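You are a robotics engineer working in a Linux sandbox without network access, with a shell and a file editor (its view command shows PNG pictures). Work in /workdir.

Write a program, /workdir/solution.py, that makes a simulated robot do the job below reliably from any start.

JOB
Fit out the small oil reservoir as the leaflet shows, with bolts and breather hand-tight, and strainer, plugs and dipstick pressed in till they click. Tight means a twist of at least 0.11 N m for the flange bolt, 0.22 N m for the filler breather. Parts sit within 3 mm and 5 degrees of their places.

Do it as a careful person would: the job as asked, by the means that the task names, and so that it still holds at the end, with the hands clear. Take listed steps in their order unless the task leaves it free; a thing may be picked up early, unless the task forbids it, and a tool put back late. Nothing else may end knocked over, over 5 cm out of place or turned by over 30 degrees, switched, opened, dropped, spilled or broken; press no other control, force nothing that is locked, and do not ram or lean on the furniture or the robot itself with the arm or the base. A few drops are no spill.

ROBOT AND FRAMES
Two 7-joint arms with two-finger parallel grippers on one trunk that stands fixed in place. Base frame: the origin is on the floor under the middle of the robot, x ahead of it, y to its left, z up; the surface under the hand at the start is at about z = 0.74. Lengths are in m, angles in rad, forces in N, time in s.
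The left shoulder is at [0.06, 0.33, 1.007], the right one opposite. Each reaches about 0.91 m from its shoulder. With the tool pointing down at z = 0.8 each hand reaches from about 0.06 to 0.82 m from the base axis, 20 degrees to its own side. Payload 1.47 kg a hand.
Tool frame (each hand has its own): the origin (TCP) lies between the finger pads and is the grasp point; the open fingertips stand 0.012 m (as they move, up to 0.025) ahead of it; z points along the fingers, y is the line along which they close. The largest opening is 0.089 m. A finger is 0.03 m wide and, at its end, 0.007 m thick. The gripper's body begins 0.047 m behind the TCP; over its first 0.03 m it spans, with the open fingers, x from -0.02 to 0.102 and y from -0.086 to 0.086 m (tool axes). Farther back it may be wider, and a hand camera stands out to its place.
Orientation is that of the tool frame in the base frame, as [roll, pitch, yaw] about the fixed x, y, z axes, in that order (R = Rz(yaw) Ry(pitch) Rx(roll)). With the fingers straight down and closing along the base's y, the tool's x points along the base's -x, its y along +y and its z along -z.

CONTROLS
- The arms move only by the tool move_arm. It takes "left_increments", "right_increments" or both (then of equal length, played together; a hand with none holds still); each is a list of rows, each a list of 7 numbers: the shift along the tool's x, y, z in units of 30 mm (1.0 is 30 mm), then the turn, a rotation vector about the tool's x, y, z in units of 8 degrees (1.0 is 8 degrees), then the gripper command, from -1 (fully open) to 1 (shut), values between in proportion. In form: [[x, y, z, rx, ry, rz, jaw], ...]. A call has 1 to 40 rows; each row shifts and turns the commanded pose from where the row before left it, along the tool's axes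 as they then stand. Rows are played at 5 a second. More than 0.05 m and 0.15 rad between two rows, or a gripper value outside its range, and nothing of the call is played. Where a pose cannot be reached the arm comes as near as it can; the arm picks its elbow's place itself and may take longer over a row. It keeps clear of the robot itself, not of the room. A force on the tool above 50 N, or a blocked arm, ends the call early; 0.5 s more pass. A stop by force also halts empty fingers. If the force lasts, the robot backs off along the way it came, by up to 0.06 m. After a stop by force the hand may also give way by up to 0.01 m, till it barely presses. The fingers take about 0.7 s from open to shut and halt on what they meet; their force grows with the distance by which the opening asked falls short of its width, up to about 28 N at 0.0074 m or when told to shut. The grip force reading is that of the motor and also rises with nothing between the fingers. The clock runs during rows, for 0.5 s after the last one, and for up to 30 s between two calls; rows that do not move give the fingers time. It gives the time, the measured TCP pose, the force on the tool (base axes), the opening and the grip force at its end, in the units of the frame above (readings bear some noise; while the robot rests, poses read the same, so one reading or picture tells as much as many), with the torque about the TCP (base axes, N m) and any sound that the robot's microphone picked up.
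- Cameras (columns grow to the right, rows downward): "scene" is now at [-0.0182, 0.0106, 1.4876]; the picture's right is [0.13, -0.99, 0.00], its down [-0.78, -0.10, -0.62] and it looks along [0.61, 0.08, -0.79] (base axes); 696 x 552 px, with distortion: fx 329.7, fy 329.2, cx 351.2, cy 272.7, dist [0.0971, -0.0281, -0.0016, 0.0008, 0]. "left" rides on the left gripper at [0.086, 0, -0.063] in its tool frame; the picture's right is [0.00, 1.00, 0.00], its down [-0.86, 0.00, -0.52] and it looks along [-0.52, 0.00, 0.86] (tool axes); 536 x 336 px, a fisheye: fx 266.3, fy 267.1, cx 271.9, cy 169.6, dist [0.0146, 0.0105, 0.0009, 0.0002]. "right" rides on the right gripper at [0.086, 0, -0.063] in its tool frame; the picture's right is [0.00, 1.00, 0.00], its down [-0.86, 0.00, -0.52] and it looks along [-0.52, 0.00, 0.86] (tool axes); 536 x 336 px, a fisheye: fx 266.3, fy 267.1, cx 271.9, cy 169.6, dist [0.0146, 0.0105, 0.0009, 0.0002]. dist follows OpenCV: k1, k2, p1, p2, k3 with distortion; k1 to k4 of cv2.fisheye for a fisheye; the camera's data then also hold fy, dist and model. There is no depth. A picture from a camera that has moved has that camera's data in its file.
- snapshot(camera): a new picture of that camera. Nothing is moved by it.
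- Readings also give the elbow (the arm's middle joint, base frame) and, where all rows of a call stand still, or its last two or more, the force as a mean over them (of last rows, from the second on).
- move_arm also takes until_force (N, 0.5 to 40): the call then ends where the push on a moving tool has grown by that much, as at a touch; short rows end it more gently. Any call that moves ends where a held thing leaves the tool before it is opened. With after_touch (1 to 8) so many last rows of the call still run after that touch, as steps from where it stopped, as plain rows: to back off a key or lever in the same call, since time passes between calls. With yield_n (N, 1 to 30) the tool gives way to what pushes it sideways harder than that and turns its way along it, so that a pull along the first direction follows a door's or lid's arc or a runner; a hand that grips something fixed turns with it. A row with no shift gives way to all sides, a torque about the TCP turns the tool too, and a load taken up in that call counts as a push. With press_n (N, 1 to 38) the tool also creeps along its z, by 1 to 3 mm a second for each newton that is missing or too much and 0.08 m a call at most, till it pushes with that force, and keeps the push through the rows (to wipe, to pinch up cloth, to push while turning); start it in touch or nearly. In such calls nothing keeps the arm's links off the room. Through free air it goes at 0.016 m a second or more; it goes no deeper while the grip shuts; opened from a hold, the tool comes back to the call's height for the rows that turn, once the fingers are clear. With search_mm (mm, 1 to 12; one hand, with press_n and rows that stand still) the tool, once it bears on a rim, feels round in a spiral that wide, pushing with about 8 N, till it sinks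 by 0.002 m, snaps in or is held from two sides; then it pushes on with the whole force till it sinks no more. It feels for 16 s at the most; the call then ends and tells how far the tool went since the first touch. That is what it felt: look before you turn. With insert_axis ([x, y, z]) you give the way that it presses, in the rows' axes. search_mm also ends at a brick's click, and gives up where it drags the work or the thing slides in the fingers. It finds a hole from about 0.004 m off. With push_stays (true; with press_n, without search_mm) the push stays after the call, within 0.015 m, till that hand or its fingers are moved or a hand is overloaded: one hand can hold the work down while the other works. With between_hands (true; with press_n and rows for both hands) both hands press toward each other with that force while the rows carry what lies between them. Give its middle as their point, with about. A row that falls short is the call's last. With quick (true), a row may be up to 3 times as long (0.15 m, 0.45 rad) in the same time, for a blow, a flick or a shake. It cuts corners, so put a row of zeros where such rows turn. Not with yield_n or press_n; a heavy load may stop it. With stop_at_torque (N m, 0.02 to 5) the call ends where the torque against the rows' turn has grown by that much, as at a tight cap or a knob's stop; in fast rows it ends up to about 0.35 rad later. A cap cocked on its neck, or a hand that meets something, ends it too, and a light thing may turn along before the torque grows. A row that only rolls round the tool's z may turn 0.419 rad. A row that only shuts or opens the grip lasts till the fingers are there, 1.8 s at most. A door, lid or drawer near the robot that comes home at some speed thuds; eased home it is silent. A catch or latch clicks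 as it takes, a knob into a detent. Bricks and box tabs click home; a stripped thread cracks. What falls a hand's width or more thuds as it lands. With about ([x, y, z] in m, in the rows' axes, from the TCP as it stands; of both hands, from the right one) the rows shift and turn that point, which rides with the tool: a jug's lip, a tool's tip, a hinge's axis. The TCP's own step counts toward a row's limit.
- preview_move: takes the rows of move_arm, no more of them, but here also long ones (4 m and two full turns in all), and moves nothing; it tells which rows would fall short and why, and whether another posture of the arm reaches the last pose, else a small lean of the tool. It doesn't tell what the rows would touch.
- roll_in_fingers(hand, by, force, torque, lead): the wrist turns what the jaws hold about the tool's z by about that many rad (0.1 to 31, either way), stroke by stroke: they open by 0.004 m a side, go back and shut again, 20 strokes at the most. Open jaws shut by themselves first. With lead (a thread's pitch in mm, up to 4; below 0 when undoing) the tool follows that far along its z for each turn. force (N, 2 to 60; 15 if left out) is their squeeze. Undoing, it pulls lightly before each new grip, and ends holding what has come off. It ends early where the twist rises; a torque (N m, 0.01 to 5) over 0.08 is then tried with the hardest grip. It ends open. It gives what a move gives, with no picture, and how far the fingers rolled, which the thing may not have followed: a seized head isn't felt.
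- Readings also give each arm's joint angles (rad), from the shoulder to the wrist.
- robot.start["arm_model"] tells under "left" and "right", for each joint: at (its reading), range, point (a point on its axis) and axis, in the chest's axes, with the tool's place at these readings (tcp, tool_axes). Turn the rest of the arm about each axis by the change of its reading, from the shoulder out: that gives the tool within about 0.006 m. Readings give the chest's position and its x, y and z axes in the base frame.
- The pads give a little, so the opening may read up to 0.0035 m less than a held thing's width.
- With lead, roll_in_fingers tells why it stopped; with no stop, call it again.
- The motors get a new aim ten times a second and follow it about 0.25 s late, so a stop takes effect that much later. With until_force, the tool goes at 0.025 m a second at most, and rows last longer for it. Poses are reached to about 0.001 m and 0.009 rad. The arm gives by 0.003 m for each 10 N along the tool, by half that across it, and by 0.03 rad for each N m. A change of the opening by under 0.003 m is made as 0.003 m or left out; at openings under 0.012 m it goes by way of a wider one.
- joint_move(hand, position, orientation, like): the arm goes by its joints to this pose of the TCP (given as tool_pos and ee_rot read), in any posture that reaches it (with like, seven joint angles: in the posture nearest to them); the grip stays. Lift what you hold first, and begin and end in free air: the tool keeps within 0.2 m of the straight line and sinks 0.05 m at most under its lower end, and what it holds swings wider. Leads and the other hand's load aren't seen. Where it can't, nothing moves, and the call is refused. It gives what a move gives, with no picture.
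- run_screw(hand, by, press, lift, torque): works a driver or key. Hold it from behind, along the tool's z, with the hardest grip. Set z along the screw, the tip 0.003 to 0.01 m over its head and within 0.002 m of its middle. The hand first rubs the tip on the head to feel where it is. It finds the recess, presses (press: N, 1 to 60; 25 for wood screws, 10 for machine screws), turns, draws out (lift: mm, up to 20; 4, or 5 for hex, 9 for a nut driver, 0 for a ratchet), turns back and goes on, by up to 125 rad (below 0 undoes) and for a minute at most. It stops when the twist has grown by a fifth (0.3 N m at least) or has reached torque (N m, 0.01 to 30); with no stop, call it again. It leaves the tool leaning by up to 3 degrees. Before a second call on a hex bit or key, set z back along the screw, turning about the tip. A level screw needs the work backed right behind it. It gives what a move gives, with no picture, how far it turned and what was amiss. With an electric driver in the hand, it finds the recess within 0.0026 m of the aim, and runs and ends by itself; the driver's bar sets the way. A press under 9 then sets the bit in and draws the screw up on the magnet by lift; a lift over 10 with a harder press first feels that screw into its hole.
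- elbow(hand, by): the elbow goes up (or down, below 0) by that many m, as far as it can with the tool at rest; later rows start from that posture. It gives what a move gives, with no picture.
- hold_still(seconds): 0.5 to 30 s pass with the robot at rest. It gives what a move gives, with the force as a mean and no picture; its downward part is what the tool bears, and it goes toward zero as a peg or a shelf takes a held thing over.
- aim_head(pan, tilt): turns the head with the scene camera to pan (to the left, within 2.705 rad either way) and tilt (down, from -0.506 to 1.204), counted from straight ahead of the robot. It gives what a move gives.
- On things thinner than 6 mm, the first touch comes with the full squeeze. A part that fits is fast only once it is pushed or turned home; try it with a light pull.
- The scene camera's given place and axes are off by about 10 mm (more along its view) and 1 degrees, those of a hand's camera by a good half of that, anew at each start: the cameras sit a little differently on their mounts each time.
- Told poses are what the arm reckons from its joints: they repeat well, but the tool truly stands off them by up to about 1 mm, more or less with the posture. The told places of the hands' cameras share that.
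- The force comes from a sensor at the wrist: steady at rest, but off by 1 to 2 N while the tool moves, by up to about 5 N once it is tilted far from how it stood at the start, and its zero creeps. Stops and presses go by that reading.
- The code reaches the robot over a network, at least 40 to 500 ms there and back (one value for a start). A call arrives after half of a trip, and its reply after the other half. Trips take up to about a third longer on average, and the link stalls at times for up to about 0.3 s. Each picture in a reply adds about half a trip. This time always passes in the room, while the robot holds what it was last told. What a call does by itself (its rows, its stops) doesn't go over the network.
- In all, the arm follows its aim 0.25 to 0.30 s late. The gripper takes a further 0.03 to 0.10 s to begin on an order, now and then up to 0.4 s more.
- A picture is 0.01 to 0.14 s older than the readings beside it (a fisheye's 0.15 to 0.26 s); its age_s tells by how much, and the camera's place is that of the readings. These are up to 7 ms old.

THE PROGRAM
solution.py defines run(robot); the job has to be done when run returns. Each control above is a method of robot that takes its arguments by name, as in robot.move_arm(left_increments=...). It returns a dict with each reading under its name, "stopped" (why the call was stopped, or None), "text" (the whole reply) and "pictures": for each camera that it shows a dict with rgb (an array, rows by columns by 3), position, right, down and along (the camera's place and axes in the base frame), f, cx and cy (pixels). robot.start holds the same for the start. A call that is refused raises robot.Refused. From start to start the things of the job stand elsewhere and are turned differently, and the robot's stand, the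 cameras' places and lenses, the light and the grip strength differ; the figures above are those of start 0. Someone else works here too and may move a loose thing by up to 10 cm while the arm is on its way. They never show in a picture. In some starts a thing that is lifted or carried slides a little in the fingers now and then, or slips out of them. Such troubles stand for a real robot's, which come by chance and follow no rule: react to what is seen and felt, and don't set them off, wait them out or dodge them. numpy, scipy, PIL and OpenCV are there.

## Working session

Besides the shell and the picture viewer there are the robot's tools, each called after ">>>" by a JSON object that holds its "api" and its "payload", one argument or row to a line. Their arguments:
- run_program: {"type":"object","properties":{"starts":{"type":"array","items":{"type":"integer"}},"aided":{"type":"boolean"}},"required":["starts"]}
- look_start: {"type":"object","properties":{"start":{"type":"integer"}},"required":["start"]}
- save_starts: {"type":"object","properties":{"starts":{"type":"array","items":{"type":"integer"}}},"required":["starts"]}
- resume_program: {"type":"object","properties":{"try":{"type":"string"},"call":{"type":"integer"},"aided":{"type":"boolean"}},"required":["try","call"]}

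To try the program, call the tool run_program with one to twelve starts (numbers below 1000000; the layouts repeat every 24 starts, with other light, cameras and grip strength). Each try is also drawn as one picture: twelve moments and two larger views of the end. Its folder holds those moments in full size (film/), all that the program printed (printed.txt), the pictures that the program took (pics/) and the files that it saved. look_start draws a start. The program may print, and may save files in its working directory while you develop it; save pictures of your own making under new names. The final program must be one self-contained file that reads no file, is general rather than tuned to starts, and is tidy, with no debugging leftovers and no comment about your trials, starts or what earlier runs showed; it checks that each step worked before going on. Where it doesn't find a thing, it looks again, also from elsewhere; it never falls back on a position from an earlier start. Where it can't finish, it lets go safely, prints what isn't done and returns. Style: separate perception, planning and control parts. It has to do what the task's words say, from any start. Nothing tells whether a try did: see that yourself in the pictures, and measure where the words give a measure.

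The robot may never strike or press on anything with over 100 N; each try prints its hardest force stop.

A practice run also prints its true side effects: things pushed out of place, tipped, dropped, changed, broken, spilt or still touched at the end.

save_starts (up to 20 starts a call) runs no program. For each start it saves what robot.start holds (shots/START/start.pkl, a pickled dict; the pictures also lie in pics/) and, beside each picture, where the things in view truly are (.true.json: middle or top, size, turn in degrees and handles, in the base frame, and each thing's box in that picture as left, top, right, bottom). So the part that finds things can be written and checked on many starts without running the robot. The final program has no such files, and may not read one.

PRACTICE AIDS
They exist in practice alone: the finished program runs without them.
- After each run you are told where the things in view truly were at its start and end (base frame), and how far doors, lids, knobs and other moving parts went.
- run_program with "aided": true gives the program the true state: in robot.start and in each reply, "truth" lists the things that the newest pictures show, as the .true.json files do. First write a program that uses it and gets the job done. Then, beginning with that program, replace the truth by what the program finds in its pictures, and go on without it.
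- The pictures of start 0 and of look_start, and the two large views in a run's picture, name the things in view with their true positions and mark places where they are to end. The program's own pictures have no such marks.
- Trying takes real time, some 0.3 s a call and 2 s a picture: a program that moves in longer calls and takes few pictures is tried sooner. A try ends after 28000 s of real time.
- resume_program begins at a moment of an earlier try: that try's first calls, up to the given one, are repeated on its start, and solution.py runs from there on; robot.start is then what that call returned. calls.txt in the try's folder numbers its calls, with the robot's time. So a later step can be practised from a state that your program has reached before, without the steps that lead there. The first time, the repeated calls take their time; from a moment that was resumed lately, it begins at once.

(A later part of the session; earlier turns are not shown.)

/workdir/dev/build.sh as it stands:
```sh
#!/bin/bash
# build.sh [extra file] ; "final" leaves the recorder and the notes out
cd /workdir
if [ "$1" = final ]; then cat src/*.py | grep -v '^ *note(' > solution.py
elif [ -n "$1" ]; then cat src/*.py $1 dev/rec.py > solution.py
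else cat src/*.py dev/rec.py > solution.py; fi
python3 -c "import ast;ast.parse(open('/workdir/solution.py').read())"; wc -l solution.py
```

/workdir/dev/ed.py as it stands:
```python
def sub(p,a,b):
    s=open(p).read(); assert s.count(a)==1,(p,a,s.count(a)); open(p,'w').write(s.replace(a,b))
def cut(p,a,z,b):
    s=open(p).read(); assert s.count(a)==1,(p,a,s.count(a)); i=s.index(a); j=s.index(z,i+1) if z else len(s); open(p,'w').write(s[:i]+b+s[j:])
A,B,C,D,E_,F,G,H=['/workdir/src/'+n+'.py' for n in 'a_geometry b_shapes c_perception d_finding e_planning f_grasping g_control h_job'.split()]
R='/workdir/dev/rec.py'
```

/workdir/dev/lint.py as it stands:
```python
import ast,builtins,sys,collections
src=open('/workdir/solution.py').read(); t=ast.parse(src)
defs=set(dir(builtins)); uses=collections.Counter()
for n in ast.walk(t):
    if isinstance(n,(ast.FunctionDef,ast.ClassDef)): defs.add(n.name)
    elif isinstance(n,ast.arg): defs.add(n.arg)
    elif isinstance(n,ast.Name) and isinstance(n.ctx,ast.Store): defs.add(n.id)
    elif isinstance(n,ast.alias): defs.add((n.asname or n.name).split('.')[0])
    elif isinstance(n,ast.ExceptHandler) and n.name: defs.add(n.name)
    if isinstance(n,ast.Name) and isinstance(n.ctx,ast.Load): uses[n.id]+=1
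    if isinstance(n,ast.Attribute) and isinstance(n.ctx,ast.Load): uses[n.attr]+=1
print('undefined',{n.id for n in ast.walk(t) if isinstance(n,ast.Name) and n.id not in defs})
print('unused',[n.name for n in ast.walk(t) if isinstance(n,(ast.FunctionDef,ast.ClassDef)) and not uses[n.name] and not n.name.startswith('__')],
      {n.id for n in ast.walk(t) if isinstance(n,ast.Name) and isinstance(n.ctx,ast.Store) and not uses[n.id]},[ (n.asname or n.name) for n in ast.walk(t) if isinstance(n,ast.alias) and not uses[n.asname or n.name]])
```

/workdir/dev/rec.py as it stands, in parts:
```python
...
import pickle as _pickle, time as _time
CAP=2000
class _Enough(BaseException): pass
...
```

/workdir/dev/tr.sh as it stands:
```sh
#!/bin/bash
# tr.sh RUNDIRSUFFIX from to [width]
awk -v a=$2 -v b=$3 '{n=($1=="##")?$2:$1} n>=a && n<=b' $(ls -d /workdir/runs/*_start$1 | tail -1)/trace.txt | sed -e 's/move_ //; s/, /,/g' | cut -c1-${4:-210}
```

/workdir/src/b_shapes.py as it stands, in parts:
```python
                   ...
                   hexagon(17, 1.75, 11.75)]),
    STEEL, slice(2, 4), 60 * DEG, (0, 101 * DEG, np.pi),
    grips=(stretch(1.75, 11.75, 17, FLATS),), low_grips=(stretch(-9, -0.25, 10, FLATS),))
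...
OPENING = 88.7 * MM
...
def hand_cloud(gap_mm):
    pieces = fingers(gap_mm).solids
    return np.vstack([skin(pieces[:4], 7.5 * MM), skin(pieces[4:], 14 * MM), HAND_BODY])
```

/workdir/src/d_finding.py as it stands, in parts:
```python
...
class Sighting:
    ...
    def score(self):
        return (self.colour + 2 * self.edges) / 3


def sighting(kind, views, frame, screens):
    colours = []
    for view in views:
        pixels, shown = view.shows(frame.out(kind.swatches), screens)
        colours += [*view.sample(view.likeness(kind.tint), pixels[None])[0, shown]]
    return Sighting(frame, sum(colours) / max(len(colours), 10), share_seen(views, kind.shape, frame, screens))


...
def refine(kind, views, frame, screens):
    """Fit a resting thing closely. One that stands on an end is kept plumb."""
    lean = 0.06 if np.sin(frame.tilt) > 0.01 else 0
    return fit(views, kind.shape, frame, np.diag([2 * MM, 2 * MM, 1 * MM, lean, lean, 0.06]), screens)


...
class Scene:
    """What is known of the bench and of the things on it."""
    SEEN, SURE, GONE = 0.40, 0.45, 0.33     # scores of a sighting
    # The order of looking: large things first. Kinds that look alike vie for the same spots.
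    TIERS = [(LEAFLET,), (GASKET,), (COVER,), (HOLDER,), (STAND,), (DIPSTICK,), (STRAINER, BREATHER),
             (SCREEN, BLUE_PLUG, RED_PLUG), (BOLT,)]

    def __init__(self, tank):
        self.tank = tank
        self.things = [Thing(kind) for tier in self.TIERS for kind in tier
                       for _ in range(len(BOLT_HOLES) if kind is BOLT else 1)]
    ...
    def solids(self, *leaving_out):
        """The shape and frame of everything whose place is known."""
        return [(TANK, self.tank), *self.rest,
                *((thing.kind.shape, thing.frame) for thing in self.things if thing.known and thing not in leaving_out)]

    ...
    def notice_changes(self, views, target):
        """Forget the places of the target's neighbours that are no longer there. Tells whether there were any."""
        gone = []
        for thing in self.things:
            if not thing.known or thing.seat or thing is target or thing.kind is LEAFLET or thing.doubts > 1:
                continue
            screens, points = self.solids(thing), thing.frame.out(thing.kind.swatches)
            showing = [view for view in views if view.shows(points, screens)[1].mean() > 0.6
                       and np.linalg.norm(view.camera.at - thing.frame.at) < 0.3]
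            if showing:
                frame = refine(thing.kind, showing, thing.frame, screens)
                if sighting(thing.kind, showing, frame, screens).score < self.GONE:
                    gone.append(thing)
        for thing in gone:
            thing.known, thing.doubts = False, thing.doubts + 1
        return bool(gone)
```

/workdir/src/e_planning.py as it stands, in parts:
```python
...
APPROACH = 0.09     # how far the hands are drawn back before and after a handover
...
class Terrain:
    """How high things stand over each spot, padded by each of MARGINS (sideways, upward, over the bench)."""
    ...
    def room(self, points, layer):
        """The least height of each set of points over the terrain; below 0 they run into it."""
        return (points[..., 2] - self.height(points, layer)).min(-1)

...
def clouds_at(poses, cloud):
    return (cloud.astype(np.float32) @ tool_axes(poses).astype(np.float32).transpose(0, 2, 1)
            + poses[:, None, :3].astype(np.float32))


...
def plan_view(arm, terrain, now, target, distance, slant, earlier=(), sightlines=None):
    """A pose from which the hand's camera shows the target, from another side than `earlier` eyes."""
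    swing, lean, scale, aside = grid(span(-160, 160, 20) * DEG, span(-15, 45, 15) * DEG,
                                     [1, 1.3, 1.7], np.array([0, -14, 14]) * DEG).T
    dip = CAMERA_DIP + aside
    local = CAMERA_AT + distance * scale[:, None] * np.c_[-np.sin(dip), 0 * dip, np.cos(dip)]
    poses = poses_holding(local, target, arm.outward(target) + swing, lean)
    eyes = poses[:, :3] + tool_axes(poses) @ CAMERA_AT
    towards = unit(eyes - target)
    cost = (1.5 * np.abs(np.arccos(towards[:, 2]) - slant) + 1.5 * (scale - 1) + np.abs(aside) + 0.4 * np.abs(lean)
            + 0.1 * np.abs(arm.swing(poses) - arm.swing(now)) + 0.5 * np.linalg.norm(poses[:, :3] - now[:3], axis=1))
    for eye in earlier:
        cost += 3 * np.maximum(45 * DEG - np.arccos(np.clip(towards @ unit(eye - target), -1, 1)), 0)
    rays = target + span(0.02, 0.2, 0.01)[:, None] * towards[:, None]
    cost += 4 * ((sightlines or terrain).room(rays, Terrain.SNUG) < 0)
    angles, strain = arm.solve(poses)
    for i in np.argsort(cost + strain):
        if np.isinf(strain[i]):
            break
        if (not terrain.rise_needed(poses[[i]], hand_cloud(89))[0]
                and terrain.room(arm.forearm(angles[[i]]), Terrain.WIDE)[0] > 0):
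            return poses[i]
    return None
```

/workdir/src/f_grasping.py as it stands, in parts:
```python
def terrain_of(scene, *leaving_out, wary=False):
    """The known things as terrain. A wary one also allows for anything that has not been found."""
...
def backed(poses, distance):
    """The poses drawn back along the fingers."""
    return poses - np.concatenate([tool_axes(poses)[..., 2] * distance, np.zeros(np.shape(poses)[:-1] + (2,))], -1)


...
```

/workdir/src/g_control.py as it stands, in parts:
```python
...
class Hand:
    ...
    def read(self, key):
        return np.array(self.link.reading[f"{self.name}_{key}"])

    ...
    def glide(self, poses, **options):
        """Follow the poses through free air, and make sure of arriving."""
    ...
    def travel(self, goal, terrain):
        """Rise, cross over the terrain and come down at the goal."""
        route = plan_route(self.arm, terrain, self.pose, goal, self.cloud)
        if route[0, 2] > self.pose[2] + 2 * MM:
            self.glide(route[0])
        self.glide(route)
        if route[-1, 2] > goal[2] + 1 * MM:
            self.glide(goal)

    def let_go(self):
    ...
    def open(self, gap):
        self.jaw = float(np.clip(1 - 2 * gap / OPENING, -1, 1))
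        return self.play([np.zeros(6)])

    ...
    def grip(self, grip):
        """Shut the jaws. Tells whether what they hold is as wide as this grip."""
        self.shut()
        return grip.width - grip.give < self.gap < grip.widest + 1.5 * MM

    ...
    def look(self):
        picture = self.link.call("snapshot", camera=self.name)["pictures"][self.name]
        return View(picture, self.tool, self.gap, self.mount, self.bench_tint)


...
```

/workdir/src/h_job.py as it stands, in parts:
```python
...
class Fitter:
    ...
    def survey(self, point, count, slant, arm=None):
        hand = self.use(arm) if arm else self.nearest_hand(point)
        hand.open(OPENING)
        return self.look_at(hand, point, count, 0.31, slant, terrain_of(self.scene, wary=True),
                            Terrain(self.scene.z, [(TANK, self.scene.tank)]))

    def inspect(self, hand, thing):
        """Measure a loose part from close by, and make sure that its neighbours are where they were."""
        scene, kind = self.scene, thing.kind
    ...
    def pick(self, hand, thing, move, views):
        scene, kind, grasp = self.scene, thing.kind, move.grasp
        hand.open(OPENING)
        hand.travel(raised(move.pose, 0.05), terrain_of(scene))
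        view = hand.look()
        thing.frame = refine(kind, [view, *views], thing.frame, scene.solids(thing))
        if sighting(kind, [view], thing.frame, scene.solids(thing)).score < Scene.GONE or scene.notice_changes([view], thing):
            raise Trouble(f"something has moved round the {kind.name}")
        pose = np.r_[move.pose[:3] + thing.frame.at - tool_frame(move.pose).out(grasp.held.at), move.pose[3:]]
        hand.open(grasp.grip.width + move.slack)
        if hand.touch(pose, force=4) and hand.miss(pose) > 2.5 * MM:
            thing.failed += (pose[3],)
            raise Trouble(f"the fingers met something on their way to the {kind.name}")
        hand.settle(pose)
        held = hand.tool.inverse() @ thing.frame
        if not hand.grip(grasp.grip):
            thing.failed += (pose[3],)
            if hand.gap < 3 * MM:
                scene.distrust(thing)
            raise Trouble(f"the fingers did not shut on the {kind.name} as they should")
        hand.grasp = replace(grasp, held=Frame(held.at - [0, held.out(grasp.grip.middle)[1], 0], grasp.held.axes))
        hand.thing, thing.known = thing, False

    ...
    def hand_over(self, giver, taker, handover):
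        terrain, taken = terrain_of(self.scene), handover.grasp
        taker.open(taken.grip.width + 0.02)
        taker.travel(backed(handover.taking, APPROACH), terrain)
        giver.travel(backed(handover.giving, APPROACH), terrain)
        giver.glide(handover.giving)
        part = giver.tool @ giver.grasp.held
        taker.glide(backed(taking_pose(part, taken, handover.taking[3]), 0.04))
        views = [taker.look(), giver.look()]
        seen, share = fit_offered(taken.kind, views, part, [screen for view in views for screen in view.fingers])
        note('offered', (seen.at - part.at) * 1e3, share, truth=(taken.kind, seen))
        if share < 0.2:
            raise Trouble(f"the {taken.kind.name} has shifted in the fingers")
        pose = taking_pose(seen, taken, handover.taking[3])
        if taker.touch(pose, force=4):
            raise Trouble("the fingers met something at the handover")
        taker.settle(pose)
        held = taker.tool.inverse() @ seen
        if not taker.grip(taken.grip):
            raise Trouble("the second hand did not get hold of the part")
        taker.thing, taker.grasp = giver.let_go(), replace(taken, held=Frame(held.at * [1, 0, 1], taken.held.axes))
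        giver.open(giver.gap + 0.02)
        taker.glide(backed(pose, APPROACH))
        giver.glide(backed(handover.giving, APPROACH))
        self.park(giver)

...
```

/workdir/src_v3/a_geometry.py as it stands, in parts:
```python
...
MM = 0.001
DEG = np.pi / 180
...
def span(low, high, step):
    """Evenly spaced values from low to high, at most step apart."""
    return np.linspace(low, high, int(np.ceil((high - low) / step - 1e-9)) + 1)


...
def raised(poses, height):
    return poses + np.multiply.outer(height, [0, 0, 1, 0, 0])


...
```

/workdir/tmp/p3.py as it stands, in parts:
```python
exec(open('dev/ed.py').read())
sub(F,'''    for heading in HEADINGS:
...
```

```bash
cd /workdir && cp -r src src_v4 && python3 - <<'EOF'
exec(open('dev/ed.py').read())
sub(G,'''        if route[-1, 2] > goal[2] + 1 * MM:
            self.glide(goal)
''','''        if route[-1, 2] > goal[2] + 1 * MM:
            self.glide(goal, step=5 * MM, until_force=6)
''')
sub(G,'"""Rise, cross over the terrain and come down at the goal."""','"""Rise, cross over the terrain and come down at the goal, warily where things stand close to it."""')
sub(H,'''        hand.open(OPENING)
        hand.travel(raised(move.pose, 0.05), terrain_of(scene))
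        view = hand.look()
        thing.frame = refine(kind, [view, *views], thing.frame, scene.solids(thing))
        if sighting(kind, [view], thing.frame, scene.solids(thing)).score < Scene.GONE or scene.notice_changes([view], thing):
''','''        over, gap = raised(move.pose, 0.05), grasp.grip.width + move.slack
        roomy = terrain_of(scene, thing).room(clouds_at(over[None], hand_cloud(89)), Terrain.EASY)[0] > 0
        hand.open(OPENING if roomy else gap)
        hand.travel(over, terrain_of(scene))
        view = hand.look()
        thing.frame = refine(kind, [view, *views], thing.frame, scene.solids(thing))
        if sighting(kind, [view], thing.frame, scene.solids(thing)).gone or scene.notice_changes([view], thing):
''')
sub(H,'''        hand.open(grasp.grip.width + move.slack)
        if hand.touch''','''        hand.open(gap)
        if hand.touch''')
sub(H,'''        taker.open(taken.grip.width + 0.02)
        taker.travel(backed(handover.taking, APPROACH), terrain)
        giver.travel(backed(handover.giving, APPROACH), terrain)
''','''        giver.travel(backed(handover.giving, APPROACH), terrain)
        taker.open(taken.grip.width + 0.02)
        taker.travel(backed(handover.taking, APPROACH), terrain)
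''')
sub(D,'''        return (self.colour + 2 * self.edges) / 3
''','''        return (self.colour + 2 * self.edges) / 3

    @property
    def gone(self):
        return self.edges < 0.2 and self.colour < 0.6
''')
sub(D,'SEEN, SURE, GONE = 0.40, 0.45, 0.33     # scores of a sighting','SEEN, SURE = 0.40, 0.45     # scores of a sighting')
sub(D,'frame, screens).score < self.GONE:','frame, screens).gone:')
sub(E_,'''    rays = target + span(0.02, 0.2, 0.01)[:, None] * towards[:, None]
    cost += 4 * ((sightlines or terrain).room(rays, Terrain.SNUG) < 0)
''','''    for toll, ways in ((4, towards), (0.8, towards * [-1, -1, 1])):     # what hides it, and what steel would mirror
        rays = target + span(0.02, 0.2, 0.01)[:, None] * ways[:, None]
        cost += toll * ((sightlines or terrain).room(rays, Terrain.SNUG) < 0)
''')
sub(B,'(0, 101 * DEG, np.pi)','(0, 61 * DEG, 101 * DEG, np.pi)')
sub(R,'CAP=2000','CAP=2600')
EOF
dev/build.sh && python3 dev/lint.py; grep -n "GONE" src/*.py; for s in 134 136 139; do grep -h "Trying again" runs/025_start$s/trace.txt | cut -c1-140; echo; done
```

```text
2300 solution.py
undefined set()
unused [] {'_'} []
## 491 1146.5 #66 Trying again: the fingers did not shut on the screen as they should.

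## 97 247.7 #20 Trying again: the right arm did not get there: it fell short.
## 117 287.9 #24 Trying again: the strainer has slipped out of the fingers.
## 203 483.7 #41 Trying again: the fingers did not shut on the cover as they should.
## 258 591.1 #54 Trying again: the bolt has slipped out of the fingers.

## 91 227.9 #20 Trying again: the left arm did not get there: it fell short.
## 356 787.9 #56 Trying again: the fingers did not shut on the bolt as they should.
## 448 991.6 #68 Trying again: the bolt is not where it was.
## 737 1620.8 #110 Trying again: the dipstick has slipped out of the fingers.
```

```bash
cd /workdir && dev/tr.sh 134 482 492 330; echo; dev/tr.sh 136 194 204 330; echo; dev/tr.sh 139 346 357 330
```

```text
482 1129.6 r 1  [0.5543,-0.3057,0.8316] [3.142,0.0,1.107] F [-0.9,1.1,-0.6] T [-0.15,-0.12,0.04] g 0.0885 q [-0.1,0.3,0.2,2.1,-0.1,0.8,-1.0]  
483 1130.8 r 2  [0.5545,-0.3057,0.8436] [3.142,0.0,1.107] F [-1.0,1.2,-0.9] T [-0.18,-0.14,0.02] g 0.0885 q [-0.1,0.3,0.2,2.1,-0.1,0.8,-1.0]  
484 1134.1 r 12  [0.555,-0.3028,0.8467] [-3.136,0.0,-0.004] F [-1.1,1.0,-0.7] T [-0.14,-0.16,0.03] g 0.0889 q [0.0,0.2,0.0,2.1,-0.0,0.8,0.1]  
485 snapshot right #66 
486 1136.2 r 1  [0.5549,-0.3029,0.8466] [-3.136,0.0,-0.004] F [-0.9,1.0,-0.8] T [-0.15,-0.15,0.03] g 0.0507 q [0.0,0.2,0.1,2.1,-0.0,0.8,0.1]  PART screen [0.555,-0.302,0.758] [0.1,-0.4,88.6] tilt 0
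487 1141.3 r 21 {'until_force': 4} [0.5547,-0.3032,0.7974] [3.138,0.002,-0.004] F [-0.8,1.3,-0.6] T [-0.18,-0.11,0.04] g 0.0503 q [0.0,0.3,0.0,2.1,-0.0,0.7,0.1]  PART screen [0.64,-0.282,0.758] [85.3,-21.7,39.2] tilt 0
488 1142.5 r 2  [0.5548,-0.3021,0.7966] [3.138,0.002,0.005] F [-1.0,1.3,-0.5] T [-0.18,-0.15,0.03] g 0.0503 q [0.0,0.3,0.0,2.1,-0.0,0.7,0.1]  PART screen [0.64,-0.282,0.758] [85.4,-19.8,38.4] tilt 0
489 1143.8 r 2  [0.5558,-0.3035,0.7966] [-3.137,0.0,0.005] F [-0.8,1.2,-0.8] T [-0.17,-0.12,0.03] g 0.0507 q [0.0,0.3,0.0,2.1,-0.0,0.7,0.1]  PART screen [0.64,-0.282,0.758] [84.3,-20.9,38.7] tilt 0
490 1145.1 r 2  [0.5548,-0.3024,0.7967] [-3.137,0.0,-0.003] F [-0.8,1.2,-0.9] T [-0.16,-0.11,0.03] g 0.0503 q [0.0,0.3,0.0,2.1,-0.0,0.7,0.1]  PART screen [0.64,-0.282,0.758] [85.1,-20.5,38.8] tilt 0
491 1146.5 r 1  [0.5548,-0.3024,0.7967] [-3.137,0.0,-0.003] F [-0.9,1.1,-0.9] T [-0.15,-0.12,0.03] g 0.0 q [0.0,0.3,0.0,2.1,-0.0,0.7,0.1]  PART screen [0.64,-0.282,0.758] [85.1,-20.5,38.8] tilt 0
## 491 1146.5 #66 Trying again: the fingers did not shut on the screen as they should.
492 1147.9 r 1  [0.5548,-0.3024,0.7967] [-3.137,0.0,-0.003] F [-0.8,1.1,-0.9] T [-0.16,-0.11,0.03] g 0.0109 q [0.0,0.3,0.0,2.1,-0.0,0.7,0.1]  PART screen [0.64,-0.282,0.758] [85.1,-20.5,38.8] tilt 0

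194 snapshot left #39 
195 463.2 l 16  [0.6082,0.5211,0.849] [3.141,0.002,1.009] F [0.1,0.1,0.0] T [-0.02,0.03,0.0] g 0.0884 q [-0.4,0.5,0.0,1.7,-0.0,0.9,0.7]  
196 snapshot left #40 
## 196 463.2 #40 measured cover 0.79 0.628
## 196 463.2 #40 plan cover left 0.0 0.054 False True 0.014 err [0.3,-0.5,0.4] tilt 0/0
197 472.3 l 1  [0.6082,0.5212,0.849] [3.141,0.002,1.009] F [0.3,0.1,0.0] T [-0.01,0.06,0.0] g 0.0884 q [-0.4,0.5,0.0,1.7,-0.0,0.9,0.7]  
198 474.8 l 9  [0.5997,0.507,0.8245] [-3.138,0.0,0.262] F [0.0,-0.1,-0.6] T [0.02,0.0,0.02] g 0.0884 q [-0.5,0.5,0.2,1.8,-0.1,0.8,0.0]  
199 475.9 l 2  [0.5988,0.5058,0.8208] [-3.138,0.0,0.264] F [-0.1,0.2,-0.2] T [-0.02,-0.01,0.01] g 0.0884 q [-0.5,0.5,0.2,1.8,-0.1,0.8,0.0]  
200 snapshot left #41 
201 477.6 l 1  [0.5991,0.5064,0.8212] [3.14,0.002,0.264] F [-0.2,0.1,-0.4] T [-0.02,-0.03,0.0] g 0.0536 q [-0.5,0.5,0.2,1.8,-0.1,0.8,0.0]  PART cover [0.599,0.507,0.753] [0.2,-0.7,68.2] tilt 0
202 482.4 l 21 {'until_force': 4} [0.5989,0.5061,0.7711] [3.14,0.002,0.264] F [0.2,-0.2,0.2] T [0.03,0.03,0.01] g 0.0536 q [-0.5,0.6,0.2,1.8,-0.1,0.7,0.0]  PART cover [0.504,0.485,0.753] [-97.1,-4.4,18.3] tilt 0
203 483.7 l 1  [0.5989,0.5061,0.7711] [3.14,0.002,0.264] F [0.2,0.3,0.0] T [-0.05,0.04,0.01] g 0.0 q [-0.5,0.6,0.2,1.8,-0.1,0.7,0.0]  PART cover [0.504,0.485,0.753] [-97.1,-4.4,18.3] tilt 0
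## 203 483.7 #41 Trying again: the fingers did not shut on the cover as they should.
204 484.8 l 1  [0.5989,0.5061,0.7711] [3.14,0.002,0.264] F [0.2,0.1,-0.1] T [-0.01,0.04,0.01] g 0.0108 q [-0.5,0.6,0.2,1.8,-0.1,0.7,0.0]  PART cover [0.504,0.485,0.753] [-97.1,-4.4,18.3] tilt 0

346 762.7 r 13  [0.5355,-0.4335,0.8353] [-3.136,0.004,-0.216] F [0.3,-0.5,0.1] T [0.06,0.03,-0.01] g 0.0884 q [-0.2,0.2,-0.0,2.1,0.0,0.8,-0.0]  
347 763.8 r 2  [0.5361,-0.4333,0.8312] [3.14,-0.005,-0.216] F [0.3,-0.3,0.2] T [0.05,0.03,-0.02] g 0.0884 q [-0.2,0.2,-0.0,2.2,-0.0,0.7,0.0]  
348 snapshot right #54 
349 768.1 r 16  [0.5392,-0.4313,0.8309] [-3.14,-0.002,-1.958] F [0.2,-0.6,0.2] T [0.09,0.01,-0.02] g 0.0884 q [0.0,0.3,-0.2,2.1,0.1,0.7,1.7]  
350 snapshot right #55 
## 350 768.1 #55 measured bolt 0.809 0.501
## 350 768.1 #55 plan bolt right 0.0 0.399 False True 0.303 err [-0.5,-0.2,0.7] tilt 0/0
351 775.5 r 1  [0.5392,-0.4313,0.831] [-3.14,-0.002,-1.956] F [0.5,-0.6,0.2] T [0.08,0.06,-0.02] g 0.0884 q [0.0,0.3,-0.2,2.1,0.1,0.7,1.7]  
352 780.2 r 20  [0.5393,-0.4347,0.8313] [3.138,0.002,0.305] F [0.4,-0.5,-0.1] T [0.07,0.05,-0.01] g 0.0884 q [-0.3,0.3,0.0,2.1,-0.0,0.7,-0.5]  
353 snapshot right #56 
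354 781.9 r 1  [0.5393,-0.4347,0.8313] [3.138,0.002,0.305] F [0.4,-0.4,0.2] T [0.06,0.05,-0.01] g 0.0367 q [-0.3,0.3,0.0,2.1,-0.0,0.7,-0.5]  PART bolt [0.539,-0.435,0.752] [-0.2,-0.1,79.3] tilt 0
355 786.8 r 21 {'until_force': 4} [0.5389,-0.4349,0.7805] [-3.137,0.0,0.305] F [0.2,-0.6,0.3] T [0.09,0.02,-0.01] g 0.0367 q [-0.3,0.4,0.0,2.2,-0.0,0.6,-0.5]  PART bolt [0.49,-0.451,0.751] [-51.5,0.8,29.5] tilt 102
356 787.9 r 1  [0.539,-0.4349,0.7806] [-3.137,0.0,0.305] F [0.3,-0.6,0.1] T [0.07,0.03,-0.01] g 0.0 q [-0.3,0.4,0.0,2.2,-0.0,0.6,-0.5]  PART bolt [0.49,-0.451,0.751] [-51.6,0.8,29.6] tilt 102
## 356 787.9 #56 Trying again: the fingers did not shut on the bolt as they should.
357 789.0 r 1  [0.539,-0.4349,0.7806] [-3.137,0.0,0.305] F [0.3,-0.5,0.2] T [0.07,0.03,-0.01] g 0.0107 q [-0.3,0.4,0.0,2.2,-0.0,0.6,-0.5]  PART bolt [0.49,-0.451,0.751] [-51.6,0.8,29.6] tilt 102
```

>>> {"api": "run_program", "payload": {
  "starts": [144,145,146,147,148,149,150,151,152,153,154,155],
  "aided": true
}}

```text
start 144: the program ran to its end; ended at 1487 s after 641 calls; force stops 0; side effects: none; picture: runs/026_start144/film.png
truly, at the start (base frame, m): cork gasket middle [0.675, 0.404, 0.755], turned -58.0 degrees; cover plate middle [0.47, 0.355, 0.753], turned 141.0 degrees; filler screen middle [0.448, -0.094, 0.758], turned -160.0 degrees; suction strainer middle [0.484, 0.527, 0.761], turned -1.0 degrees; flange bolt middle [0.413, -0.245, 0.752], turned -174.0 degrees; flange bolt middle [0.691, -0.233, 0.752], turned 130.0 degrees; flange bolt middle [0.452, 0.065, 0.752], turned 52.0 degrees; filler breather middle [0.757, -0.223, 0.763], turned -28.0 degrees; red port plug middle [0.407, -0.179, 0.752], turned 13.0 degrees; blue port plug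 middle [0.471, -0.366, 0.752], turned 43.0 degrees; dipstick middle [0.634, -0.132, 0.808], turned -61.0 degrees; dipstick stand middle [0.634, -0.132, 0.79], turned -61.0 degrees; bolt holder middle [0.514, -0.257, 0.751], turned -87.0 degrees
truly, at the end (base frame, m): cork gasket middle [0.62, 0.09, 0.877], turned -90.0 degrees; cover plate middle [0.62, 0.09, 0.892], turned 90.0 degrees; flange bolt middle [0.671, 0.043, 0.882], turned -143.0 degrees; flange bolt middle [0.569, 0.043, 0.882], turned 139.0 degrees; flange bolt middle [0.671, 0.137, 0.882], turned 112.0 degrees; flange bolt middle [0.569, 0.137, 0.882], turned 170.0 degrees; filler breather middle [0.62, 0.09, 0.916], turned -7.0 degrees; red port plug middle [0.576, -0.014, 0.886], turned 15.0 degrees; blue port plug middle [0.664, -0.014, 0.886], turned -2.0 degrees; dipstick middle [0.62, 0.194, 0.854], turned -30.0 degrees
[641] All parts are fitted.
[641] cpu 160 pictures 95

start 145: the program ran to its end; ended at 2602 s after 1201 calls; force stops 0; side effects: none; picture: runs/026_start145/film.png
truly, at the start (base frame, m): cork gasket middle [0.611, 0.245, 0.755], turned -112.0 degrees; cover plate middle [0.433, 0.232, 0.753], turned -97.0 degrees; filler screen middle [0.547, -0.493, 0.758], turned 139.0 degrees; suction strainer middle [0.433, 0.37, 0.761], turned 159.0 degrees; flange bolt middle [0.409, 0.116, 0.752], turned 59.0 degrees; flange bolt middle [0.622, -0.308, 0.755], turned -112.0 degrees; flange bolt middle [0.432, -0.169, 0.752], turned -130.0 degrees; filler breather middle [0.426, -0.522, 0.763], turned 159.0 degrees; red port plug middle [0.435, -0.117, 0.752], turned -99.0 degrees; dipstick middle [0.661, -0.306, 0.808], turned -101.0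 degrees
truly, at the end (base frame, m): cork gasket middle [0.57, -0.06, 0.877], turned 90.0 degrees; cover plate middle [0.57, -0.061, 0.892], turned -90.0 degrees; filler screen middle [0.547, -0.493, 0.758], turned 139.0 degrees; flange bolt middle [0.519, -0.013, 0.882], turned 27.0 degrees; flange bolt middle [0.689, -0.067, 0.751], turned -20.0 degrees; flange bolt middle [0.621, -0.107, 0.882], turned 76.0 degrees; flange bolt middle [0.457, -0.173, 0.751], turned -68.0 degrees; filler breather middle [0.426, -0.522, 0.763], turned 159.0 degrees; red port plug middle [0.435, -0.117, 0.752], turned -99.0 degrees; blue port plug middle [0.621, -0.213, 0.752], turned -96.0 degrees; dipstick middle [0.661, -0.306, 0.808], turned -101.0 degrees; dipstick stand middle [0.661, -0.306, 0.79], turned -101.0 degrees; bolt holder middle [0.528, -0.354, 0.751], turned -106.0 degrees
[1201] CUT OFF
[1201] cpu 227 pictures 263

start 146: the program ran to its end; ended at 1346 s after 622 calls; force stops 0; side effects: none; picture: runs/026_start146/film.png
truly, at the start (base frame, m): cork gasket middle [0.528, 0.241, 0.755], turned -91.0 degrees; cover plate middle [0.36, 0.259, 0.753], turned -179.0 degrees; filler screen middle [0.639, -0.129, 0.758], turned -71.0 degrees; suction strainer middle [0.454, 0.46, 0.761], turned 131.0 degrees; flange bolt middle [0.457, -0.404, 0.752], turned -48.0 degrees; flange bolt middle [0.257, -0.332, 0.752], turned -23.0 degrees; flange bolt middle [0.341, -0.445, 0.752], turned -93.0 degrees; flange bolt middle [0.33, -0.035, 0.752], turned 80.0 degrees; filler breather middle [0.3, 0.02, 0.763], turned -172.0 degrees; blue port plug middle [0.464, -0.487, 0.752], turned -169.0 degrees; dipstick middle [0.476, -0.173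, 0.808], turned -91.0 degrees; dipstick stand middle [0.476, -0.173, 0.79], turned -91.0 degrees; bolt holder middle [0.35, -0.305, 0.751], turned -90.0 degrees; gasket rest middle [0.528, 0.241, 0.747], turned -91.0 degrees
truly, at the end (base frame, m): cork gasket middle [0.47, -0.01, 0.877], turned -90.0 degrees; cover plate middle [0.47, -0.01, 0.892], turned 90.0 degrees; flange bolt middle [0.521, -0.057, 0.882], turned -23.0 degrees; flange bolt middle [0.419, -0.057, 0.882], turned 22.0 degrees; flange bolt middle [0.419, 0.037, 0.882], turned -6.0 degrees; flange bolt middle [0.521, 0.037, 0.882], turned -7.0 degrees; filler breather middle [0.47, -0.01, 0.916], turned 91.0 degrees; red port plug middle [0.426, -0.114, 0.887], turned -92.0 degrees; blue port plug middle [0.514, -0.114, 0.886], turned -124.0 degrees; dipstick middle [0.47, 0.094, 0.854], turned -31.0 degrees; bolt holder middle [0.35, -0.305, 0.751], turned -90.0 degrees
[622] All parts are fitted.
[622] cpu 123 pictures 94

start 147: the program ran to its end; ended at 2601 s after 1191 calls; force stops 0; side effects: none; picture: runs/026_start147/film.png
truly, at the start (base frame, m): cork gasket middle [0.732, 0.246, 0.755], turned -86.0 degrees; cover plate middle [0.709, 0.421, 0.753], turned -79.0 degrees; filler screen middle [0.742, -0.233, 0.758], turned 154.0 degrees; suction strainer middle [0.529, 0.322, 0.761], turned -76.0 degrees; flange bolt middle [0.736, -0.291, 0.752], turned -14.0 degrees; flange bolt middle [0.423, -0.188, 0.752], turned -12.0 degrees; flange bolt middle [0.579, -0.454, 0.752], turned 46.0 degrees; flange bolt middle [0.666, -0.477, 0.752], turned -139.0 degrees; filler breather middle [0.881, -0.195, 0.763], turned 91.0 degrees; red port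 plug middle [0.495, -0.416, 0.752], turned -165.0 degrees; blue port plug middle [0.687, -0.4, 0.752], turned 7.0 degrees; dipstick middle [0.637, -0.174, 0.808], turned -112.0 degrees
truly, at the end (base frame, m): cork gasket middle [0.62, -0.01, 0.877], turned -90.0 degrees; cover plate middle [0.62, -0.01, 0.892], turned -90.0 degrees; filler screen middle [0.619, -0.009, 0.895], turned 169.0 degrees; flange bolt middle [0.671, 0.037, 0.882], turned -24.0 degrees; flange bolt middle [0.671, -0.057, 0.882], turned -69.0 degrees; flange bolt middle [0.569, -0.057, 0.882], turned 97.0 degrees; flange bolt middle [0.569, 0.037, 0.882], turned -82.0 degrees; filler breather middle [0.471, -0.531, 0.764], turned 67.0 degrees; red port plug middle [0.495, -0.416, 0.752], turned -165.0 degrees; blue port plug middle [0.687, -0.4, 0.752], turned 7.0 degrees; dipstick middle [0.637, -0.174, 0.808], turned -112.0 degrees
[1191] CUT OFF
[1191] cpu 362 pictures 249

start 148: the program ran to its end; ended at 1429 s after 674 calls; force stops 0; side effects: none; picture: runs/026_start148/film.png
truly, at the start (base frame, m): cork gasket middle [0.668, 0.261, 0.755], turned -66.0 degrees; cover plate middle [0.458, 0.385, 0.753], turned 90.0 degrees; filler screen middle [0.464, -0.114, 0.758], turned -98.0 degrees; suction strainer middle [0.69, 0.423, 0.761], turned 167.0 degrees; flange bolt middle [0.441, -0.432, 0.752], turned 0.0 degrees; flange bolt middle [0.485, -0.027, 0.752], turned -112.0 degrees; flange bolt middle [0.486, -0.184, 0.752], turned -132.0 degrees; filler breather middle [0.825, -0.27, 0.763], turned -166.0 degrees; red port plug middle [0.5, -0.451, 0.752], turned 118.0 degrees; blue port plug middle [0.613, -0.169, 0.752], turned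 119.0 degrees; dipstick middle [0.619, -0.275, 0.808], turned -125.0 degrees; gasket rest middle [0.668, 0.261, 0.747], turned -66.0 degrees
truly, at the end (base frame, m): cork gasket middle [0.62, -0.01, 0.877], turned -90.0 degrees; cover plate middle [0.62, -0.01, 0.892], turned 90.0 degrees; filler screen middle [0.62, -0.011, 0.895], turned -83.0 degrees; flange bolt middle [0.569, -0.057, 0.882], turned -32.0 degrees; flange bolt middle [0.569, 0.037, 0.882], turned -22.0 degrees; flange bolt middle [0.671, 0.037, 0.882], turned 28.0 degrees; flange bolt middle [0.671, -0.057, 0.882], turned -81.0 degrees; filler breather middle [0.62, -0.01, 0.916], turned 114.0 degrees; red port plug middle [0.576, -0.114, 0.886], turned 162.0 degrees; blue port plug middle [0.664, -0.114, 0.886], turned 164.0 degrees; dipstick middle [0.62, 0.094, 0.854], turned -94.0 degrees
[674] All parts are fitted.
[674] cpu 149 pictures 101

start 149: the program ran to its end; ended at 1570 s after 664 calls; force stops 0; side effects: none; picture: runs/026_start149/film.png
truly, at the start (base frame, m): cork gasket middle [0.667, 0.169, 0.755], turned -100.0 degrees; cover plate middle [0.484, 0.203, 0.753], turned 20.0 degrees; filler screen middle [0.597, -0.512, 0.758], turned 113.0 degrees; suction strainer middle [0.671, 0.363, 0.761], turned -59.0 degrees; flange bolt middle [0.765, -0.222, 0.752], turned -63.0 degrees; flange bolt middle [0.44, -0.483, 0.752], turned -109.0 degrees; flange bolt middle [0.586, -0.225, 0.752], turned -67.0 degrees; flange bolt middle [0.434, -0.109, 0.752], turned 125.0 degrees; filler breather middle [0.615, -0.384, 0.763], turned -22.0 degrees; red port plug middle [0.515, -0.512, 0.752], turned -150.0 degrees; blue port plug middle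 [0.407, -0.217, 0.752], turned -170.0 degrees; dipstick middle [0.611, -0.291, 0.808], turned -103.0 degrees; bolt holder middle [0.5, -0.355, 0.751], turned -90.0 degrees; dipstick stand middle [0.611, -0.291, 0.79], turned -103.0 degrees; gasket rest middle [0.667, 0.169, 0.747], turned -100.0 degrees
truly, at the end (base frame, m): cork gasket middle [0.62, -0.06, 0.877], turned 90.0 degrees; cover plate middle [0.62, -0.06, 0.892], turned 90.0 degrees; suction strainer middle [0.62, -0.06, 0.832], turned -150.0 degrees; flange bolt middle [0.671, -0.013, 0.882], turned -23.0 degrees; flange bolt middle [0.671, -0.107, 0.882], turned 167.0 degrees; flange bolt middle [0.569, -0.013, 0.882], turned 67.0 degrees; flange bolt middle [0.569, -0.107, 0.882], turned 141.0 degrees; filler breather middle [0.62, -0.06, 0.916], turned 25.0 degrees; red port plug middle [0.576, -0.164, 0.886], turned -120.0 degrees; blue port plug middle [0.664, -0.164, 0.886], turned -170.0 degrees; dipstick middle [0.62, 0.044, 0.854], turned -73.0 degrees
[664] All parts are fitted.
[664] cpu 164 pictures 105

start 150: the program ran to its end; ended at 1598 s after 648 calls; force stops 0; side effects: none; picture: runs/026_start150/film.png
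truly, at the start (base frame, m): cork gasket middle [0.636, 0.481, 0.755], turned -72.0 degrees; cover plate middle [0.399, 0.293, 0.753], turned 12.0 degrees; filler screen middle [0.795, -0.046, 0.758], turned 130.0 degrees; suction strainer middle [0.402, 0.442, 0.761], turned -52.0 degrees; flange bolt middle [0.394, 0.095, 0.752], turned -101.0 degrees; flange bolt middle [0.512, -0.301, 0.752], turned -160.0 degrees; flange bolt middle [0.448, 0.11, 0.752], turned 84.0 degrees; flange bolt middle [0.42, 0.177, 0.752], turned -169.0 degrees; filler breather middle [0.8, 0.071, 0.763], turned -168.0 degrees; blue port plug middle [0.524, -0.042, 0.752], turned -160.0 degrees; dipstick middle [0.6, -0.004, 0.808], turned -64.0 degrees; bolt holder middle [0.45, -0.105, 0.751], turned -90.0 degrees; dipstick stand middle [0.6, -0.004, 0.79], turned -64.0 degrees; gasket rest middle [0.636, 0.481, 0.747], turned -72.0 degrees
truly, at the end (base frame, m): cork gasket middle [0.57, 0.19, 0.877], turned -90.0 degrees; cover plate middle [0.57, 0.189, 0.892], turned -90.0 degrees; flange bolt middle [0.519, 0.237, 0.882], turned -70.0 degrees; flange bolt middle [0.519, 0.143, 0.882], turned -127.0 degrees; flange bolt middle [0.621, 0.237, 0.882], turned -128.0 degrees; flange bolt middle [0.621, 0.143, 0.882], turned -7.0 degrees; filler breather middle [0.57, 0.189, 0.916], turned 142.0 degrees; red port plug middle [0.526, 0.086, 0.886], turned 24.0 degrees; blue port plug middle [0.614, 0.086, 0.886], turned 170.0 degrees; dipstick middle [0.57, 0.294, 0.854], turned -34.0 degrees
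[648] All parts are fitted.
[648] cpu 153 pictures 95

start 151: the program ran to its end; ended at 1583 s after 663 calls; force stops 0; side effects: none; picture: runs/026_start151/film.png
truly, at the start (base frame, m): cork gasket middle [0.678, 0.306, 0.755], turned -73.0 degrees; cover plate middle [0.474, 0.411, 0.753], turned -90.0 degrees; filler screen middle [0.759, -0.43, 0.758], turned -108.0 degrees; suction strainer middle [0.531, 0.57, 0.761], turned 26.0 degrees; flange bolt middle [0.447, 0.105, 0.752], turned -57.0 degrees; flange bolt middle [0.475, -0.001, 0.752], turned 49.0 degrees; flange bolt middle [0.452, -0.379, 0.752], turned 39.0 degrees; flange bolt middle [0.458, -0.104, 0.752], turned 167.0 degrees; filler breather middle [0.545, -0.436, 0.763], turned -169.0 degrees; red port plug middle [0.434, -0.281, 0.752], turned -167.0 degrees; blue port plug middle [0.385, -0.306, 0.752], turned -128.0 degrees; dipstick middle [0.607, -0.133, 0.808], turned -115.0 degrees; bolt holder middle [0.5, -0.255, 0.751], turned -90.0 degrees; dipstick stand middle [0.607, -0.133, 0.79], turned -115.0 degrees; gasket rest middle [0.678, 0.306, 0.747], turned -73.0 degrees
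truly, at the end (base frame, m): cork gasket middle [0.62, 0.04, 0.877], turned 90.0 degrees; cover plate middle [0.621, 0.04, 0.892], turned -90.0 degrees; flange bolt middle [0.569, 0.087, 0.882], turned -77.0 degrees; flange bolt middle [0.671, 0.087, 0.882], turned 107.0 degrees; flange bolt middle [0.569, -0.007, 0.882], turned 146.0 degrees; flange bolt middle [0.671, -0.007, 0.882], turned -153.0 degrees; filler breather middle [0.621, 0.04, 0.916], turned -154.0 degrees; red port plug middle [0.576, -0.064, 0.886], turned -137.0 degrees; blue port plug middle [0.664, -0.064, 0.886], turned -98.0 degrees; dipstick middle [0.62, 0.144, 0.854], turned -53.0 degrees
[663] All parts are fitted.
[663] cpu 146 pictures 92

start 152: the program ran to its end; ended at 1420 s after 626 calls; force stops 0; side effects: none; picture: runs/026_start152/film.png
truly, at the start (base frame, m): cork gasket middle [0.664, 0.239, 0.755], turned -91.0 degrees; cover plate middle [0.395, 0.083, 0.753], turned 1.0 degrees; filler screen middle [0.725, -0.174, 0.758], turned -12.0 degrees; suction strainer middle [0.441, 0.261, 0.761], turned -166.0 degrees; flange bolt middle [0.368, -0.054, 0.752], turned -26.0 degrees; flange bolt middle [0.372, -0.297, 0.752], turned 45.0 degrees; flange bolt middle [0.535, -0.321, 0.752], turned -67.0 degrees; flange bolt middle [0.378, -0.139, 0.752], turned -116.0 degrees; filler breather middle [0.7, -0.382, 0.763], turned -30.0 degrees; red port plug middle [0.451, -0.106, 0.752], turned -144.0 degrees; blue port plug middle [0.649, -0.184, 0.752], turned 164.0 degrees; dipstick middle [0.563, -0.171, 0.808], turned -86.0 degrees; dipstick stand middle [0.563, -0.171, 0.79], turned -86.0 degrees; bolt holder middle [0.45, -0.305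, 0.751], turned -90.0 degrees
truly, at the end (base frame, m): cork gasket middle [0.57, -0.01, 0.877], turned -90.0 degrees; cover plate middle [0.57, -0.01, 0.892], turned -90.0 degrees; flange bolt middle [0.621, 0.037, 0.882], turned -23.0 degrees; flange bolt middle [0.519, 0.037, 0.882], turned 37.0 degrees; flange bolt middle [0.519, -0.057, 0.882], turned -22.0 degrees; flange bolt middle [0.621, -0.057, 0.882], turned -142.0 degrees; filler breather middle [0.57, -0.01, 0.916], turned 25.0 degrees; red port plug middle [0.526, -0.114, 0.886], turned -85.0 degrees; blue port plug middle [0.614, -0.114, 0.886], turned -91.0 degrees; dipstick middle [0.57, 0.094, 0.854], turned -130.0 degrees
[626] All parts are fitted.
[626] cpu 123 pictures 92

start 153: the program ran to its end; ended at 2243 s after 1164 calls; force stops 0; side effects: none; picture: runs/026_start153/film.png
truly, at the start (base frame, m): cork gasket middle [0.605, 0.442, 0.755], turned -104.0 degrees; cover plate middle [0.378, 0.358, 0.753], turned -47.0 degrees; filler screen middle [0.368, 0.081, 0.758], turned 124.0 degrees; suction strainer middle [0.462, 0.6, 0.761], turned -112.0 degrees; flange bolt middle [0.31, -0.149, 0.752], turned 71.0 degrees; flange bolt middle [0.318, -0.247, 0.752], turned 146.0 degrees; flange bolt middle [0.401, -0.295, 0.752], turned -123.0 degrees; filler breather middle [0.665, -0.139, 0.763], turned -160.0 degrees; red port plug middle [0.626, -0.015, 0.752], turned -53.0 degrees; blue port plug middle [0.3, -0.026, 0.752], turned -42.0 degrees; dipstick middle [0.509, -0.078, 0.808], turned -96.0 degrees; dipstick stand middle [0.509, -0.078, 0.79], turned -96.0 degrees; bolt holder middle [0.4, -0.155, 0.751], turned -90.0 degrees; gasket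 rest middle [0.605, 0.442, 0.747], turned -104.0 degrees
truly, at the end (base frame, m): cork gasket middle [0.605, 0.442, 0.755], turned -104.0 degrees; cover plate middle [0.378, 0.359, 0.753], turned -47.0 degrees; filler screen middle [0.368, 0.081, 0.758], turned 124.0 degrees; suction strainer middle [0.35, 0.76, 0.745], turned -90.0 degrees; flange bolt middle [0.626, 0.147, 0.752], turned 3.0 degrees; flange bolt middle [0.31, -0.149, 0.752], turned 71.0 degrees; flange bolt middle [0.318, -0.247, 0.752], turned 146.0 degrees; flange bolt middle [0.401, -0.295, 0.752], turned -123.0 degrees; filler breather middle [0.665, -0.139, 0.763], turned -160.0 degrees; red port plug middle [0.626, -0.015, 0.752], turned -53.0 degrees; blue port plug middle [0.3, -0.026, 0.752], turned -42.0 degrees; dipstick middle [0.509, -0.078, 0.808], turned -96.0 degrees
[1164] Giving up: too many tries have failed.
[1164] Not fitted: strainer, gasket, cover, bolt, bolt, bolt, bolt, screen, breather, blue plug, red plug, dipstick.
[1164] cpu 244 pictures 300

start 154: the program ran to its end; ended at 2602 s after 1157 calls; force stops 0; side effects: ot bolt1 on the floor; picture: runs/026_start154/film.png
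truly, at the start (base frame, m): cork gasket middle [0.635, 0.279, 0.755], turned -73.0 degrees; cover plate middle [0.449, 0.307, 0.753], turned 1.0 degrees; filler screen middle [0.774, -0.14, 0.758], turned 65.0 degrees; suction strainer middle [0.6, 0.491, 0.761], turned -119.0 degrees; flange bolt middle [0.404, -0.287, 0.752], turned -92.0 degrees; flange bolt middle [0.444, -0.014, 0.752], turned -161.0 degrees; flange bolt middle [0.582, -0.375, 0.752], turned 173.0 degrees; flange bolt middle [0.54, -0.413, 0.752], turned -112.0 degrees; filler breather middle [0.757, -0.313, 0.763], turned -99.0 degrees; red port plug middle [0.472, -0.121, 0.752], turned -151.0 degrees; blue port plug middle [0.39, -0.031, 0.752], turned -55.0 degrees; dipstick middle [0.62, -0.161, 0.808], turned -67.0 degrees; gasket rest middle [0.635, 0.279, 0.747], turned -73.0 degrees; bolt holder middle [0.5, -0.255, 0.751], turned -90.0 degrees
truly, at the end (base frame, m): cork gasket middle [0.62, 0.04, 0.877], turned 90.0 degrees; cover plate middle [0.62, 0.04, 0.892], turned -90.0 degrees; filler screen middle [0.774, -0.14, 0.758], turned 65.0 degrees; flange bolt middle [0.448, -0.386, 0.011], turned -49.0 degrees; flange bolt middle [0.671, 0.087, 0.882], turned -11.0 degrees; flange bolt middle [0.569, -0.007, 0.882], turned -143.0 degrees; flange bolt middle [0.569, 0.087, 0.882], turned -68.0 degrees; filler breather middle [0.757, -0.313, 0.763], turned -99.0 degrees; red port plug middle [0.472, -0.121, 0.752], turned -151.0 degrees; blue port plug middle [0.39, -0.031, 0.752], turned -55.0 degrees; dipstick middle [0.62, -0.161, 0.808], turned -67.0 degrees; dipstick stand middle [0.62, -0.161, 0.79], turned -67.0 degrees; bolt holder middle [0.5, -0.255, 0.751],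 turned -90.0 degrees; gasket rest middle [0.635, 0.279, 0.747], turned -73.0 degrees; leaflet middle [0.871, 0.327, 0.873], turned -91.0 degrees
[1157] CUT OFF
[1157] cpu 188 pictures 255

start 155: the program ran to its end; ended at 2601 s after 1283 calls; force stops 0; side effects: none; picture: runs/026_start155/film.png
truly, at the start (base frame, m): cork gasket middle [0.769, 0.24, 0.755], turned -96.0 degrees; cover plate middle [0.543, 0.28, 0.753], turned 72.0 degrees; filler screen middle [0.65, -0.412, 0.758], turned 117.0 degrees; suction strainer middle [0.775, 0.409, 0.761], turned 119.0 degrees; flange bolt middle [0.458, -0.378, 0.752], turned 109.0 degrees; flange bolt middle [0.477, -0.311, 0.752], turned -50.0 degrees; flange bolt middle [0.627, -0.177, 0.752], turned -112.0 degrees; flange bolt middle [0.484, -0.176, 0.752], turned 148.0 degrees; filler breather middle [0.863, -0.2, 0.763], turned 66.0 degrees; red port plug middle [0.652, -0.354, 0.752], turned -140.0 degrees; blue port plug middle [0.76, -0.332, 0.752], turned 129.0 degrees; dipstick middle [0.69, -0.233, 0.808], turned -98.0 degrees; bolt holder middle [0.55, -0.305, 0.751], turned -90.0 degrees; dipstick stand middle [0.69, -0.233, 0.79], turned -98.0 degrees
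truly, at the end (base frame, m): cork gasket middle [0.67, -0.01, 0.877], turned -90.0 degrees; cover plate middle [0.67, -0.01, 0.892], turned 90.0 degrees; flange bolt middle [0.721, -0.057, 0.882], turned 83.0 degrees; flange bolt middle [0.619, 0.037, 0.882], turned -23.0 degrees; flange bolt middle [0.721, 0.037, 0.882], turned -113.0 degrees; flange bolt middle [0.619, -0.057, 0.882], turned -144.0 degrees; filler breather middle [0.67, -0.01, 0.916], turned 84.0 degrees; red port plug middle [0.626, -0.114, 0.886], turned 97.0 degrees; blue port plug middle [0.714, -0.114, 0.886], turned 143.0 degrees; dipstick middle [0.721, -0.187, 0.748], turned -62.0 degrees; dipstick stand middle [0.69, -0.233, 0.79], turned -98.0 degrees; bolt holder middle [0.55, -0.305, 0.751], turned -90.0 degrees
[1283] CUT OFF
[1283] cpu 274 pictures 222
```

```bash
cd /workdir && for s in 145 147 153 154 155; do echo "== $s"; grep -h "Trying again" runs/026_start$s/trace.txt | cut -c1-130 | awk '{k=$0; sub(/^## [0-9]+ [0-9.]+ #[0-9]+ /,"",k); if(k!=p) print; p=k}' | head -14; done; for s in 144 146 148 149 150 151 152; do echo "== $s"; grep -h "Trying again" runs/026_start$s/trace.txt | cut -c1-130; done
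```

```text
== 145
## 190 452.4 #38 Trying again: something has moved round the bolt.
## 297 719.3 #49 Trying again: the bolt has slipped out of the fingers.
## 416 963.4 #78 Trying again: the right arm did not get there: it fell short.
## 616 1411.4 #116 Trying again: no way to take the bolt was found.
## 746 1688.7 #147 Trying again: the right arm did not get there: it fell short.
## 875 1937.6 #179 Trying again: the bolt is not where it was.
== 147
## 488 1144.5 #76 Trying again: the breather has slipped out of the fingers.
## 540 1250.7 #89 Trying again: the breather is not where it was.
## 647 1456.9 #116 Trying again: no breather is in sight.
## 690 1575.5 #125 Trying again: the breather is not where it was.
## 973 2140.4 #194 Trying again: no breather is in sight.
## 1024 2245.4 #207 Trying again: the breather is not where it was.
== 153
## 91 231.7 #20 Trying again: the strainer has slipped out of the fingers.
## 131 326.2 #29 Trying again: the fingers met something at the handover.
## 240 520.8 #56 Trying again: no strainer is in sight.
== 154
## 380 967.2 #58 Trying again: the bolt is not where it was.
## 413 1058.2 #65 Trying again: the bolt has slipped out of the fingers.
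## 521 1279.5 #92 Trying again: no bolt is in sight.
== 155
## 771 1554.2 #95 Trying again: the dipstick has slipped out of the fingers.
## 790 1597.5 #100 Trying again: no way to take the dipstick was found.
## 915 1870.8 #131 Trying again: the dipstick is not where it was.
## 967 1969.0 #144 Trying again: no way to take the dipstick was found.
== 144
== 146
== 148
## 324 693.5 #53 Trying again: the left arm did not get there: it fell short.
== 149
## 396 950.8 #63 Trying again: the bolt has slipped out of the fingers.
== 150
== 151
== 152
```

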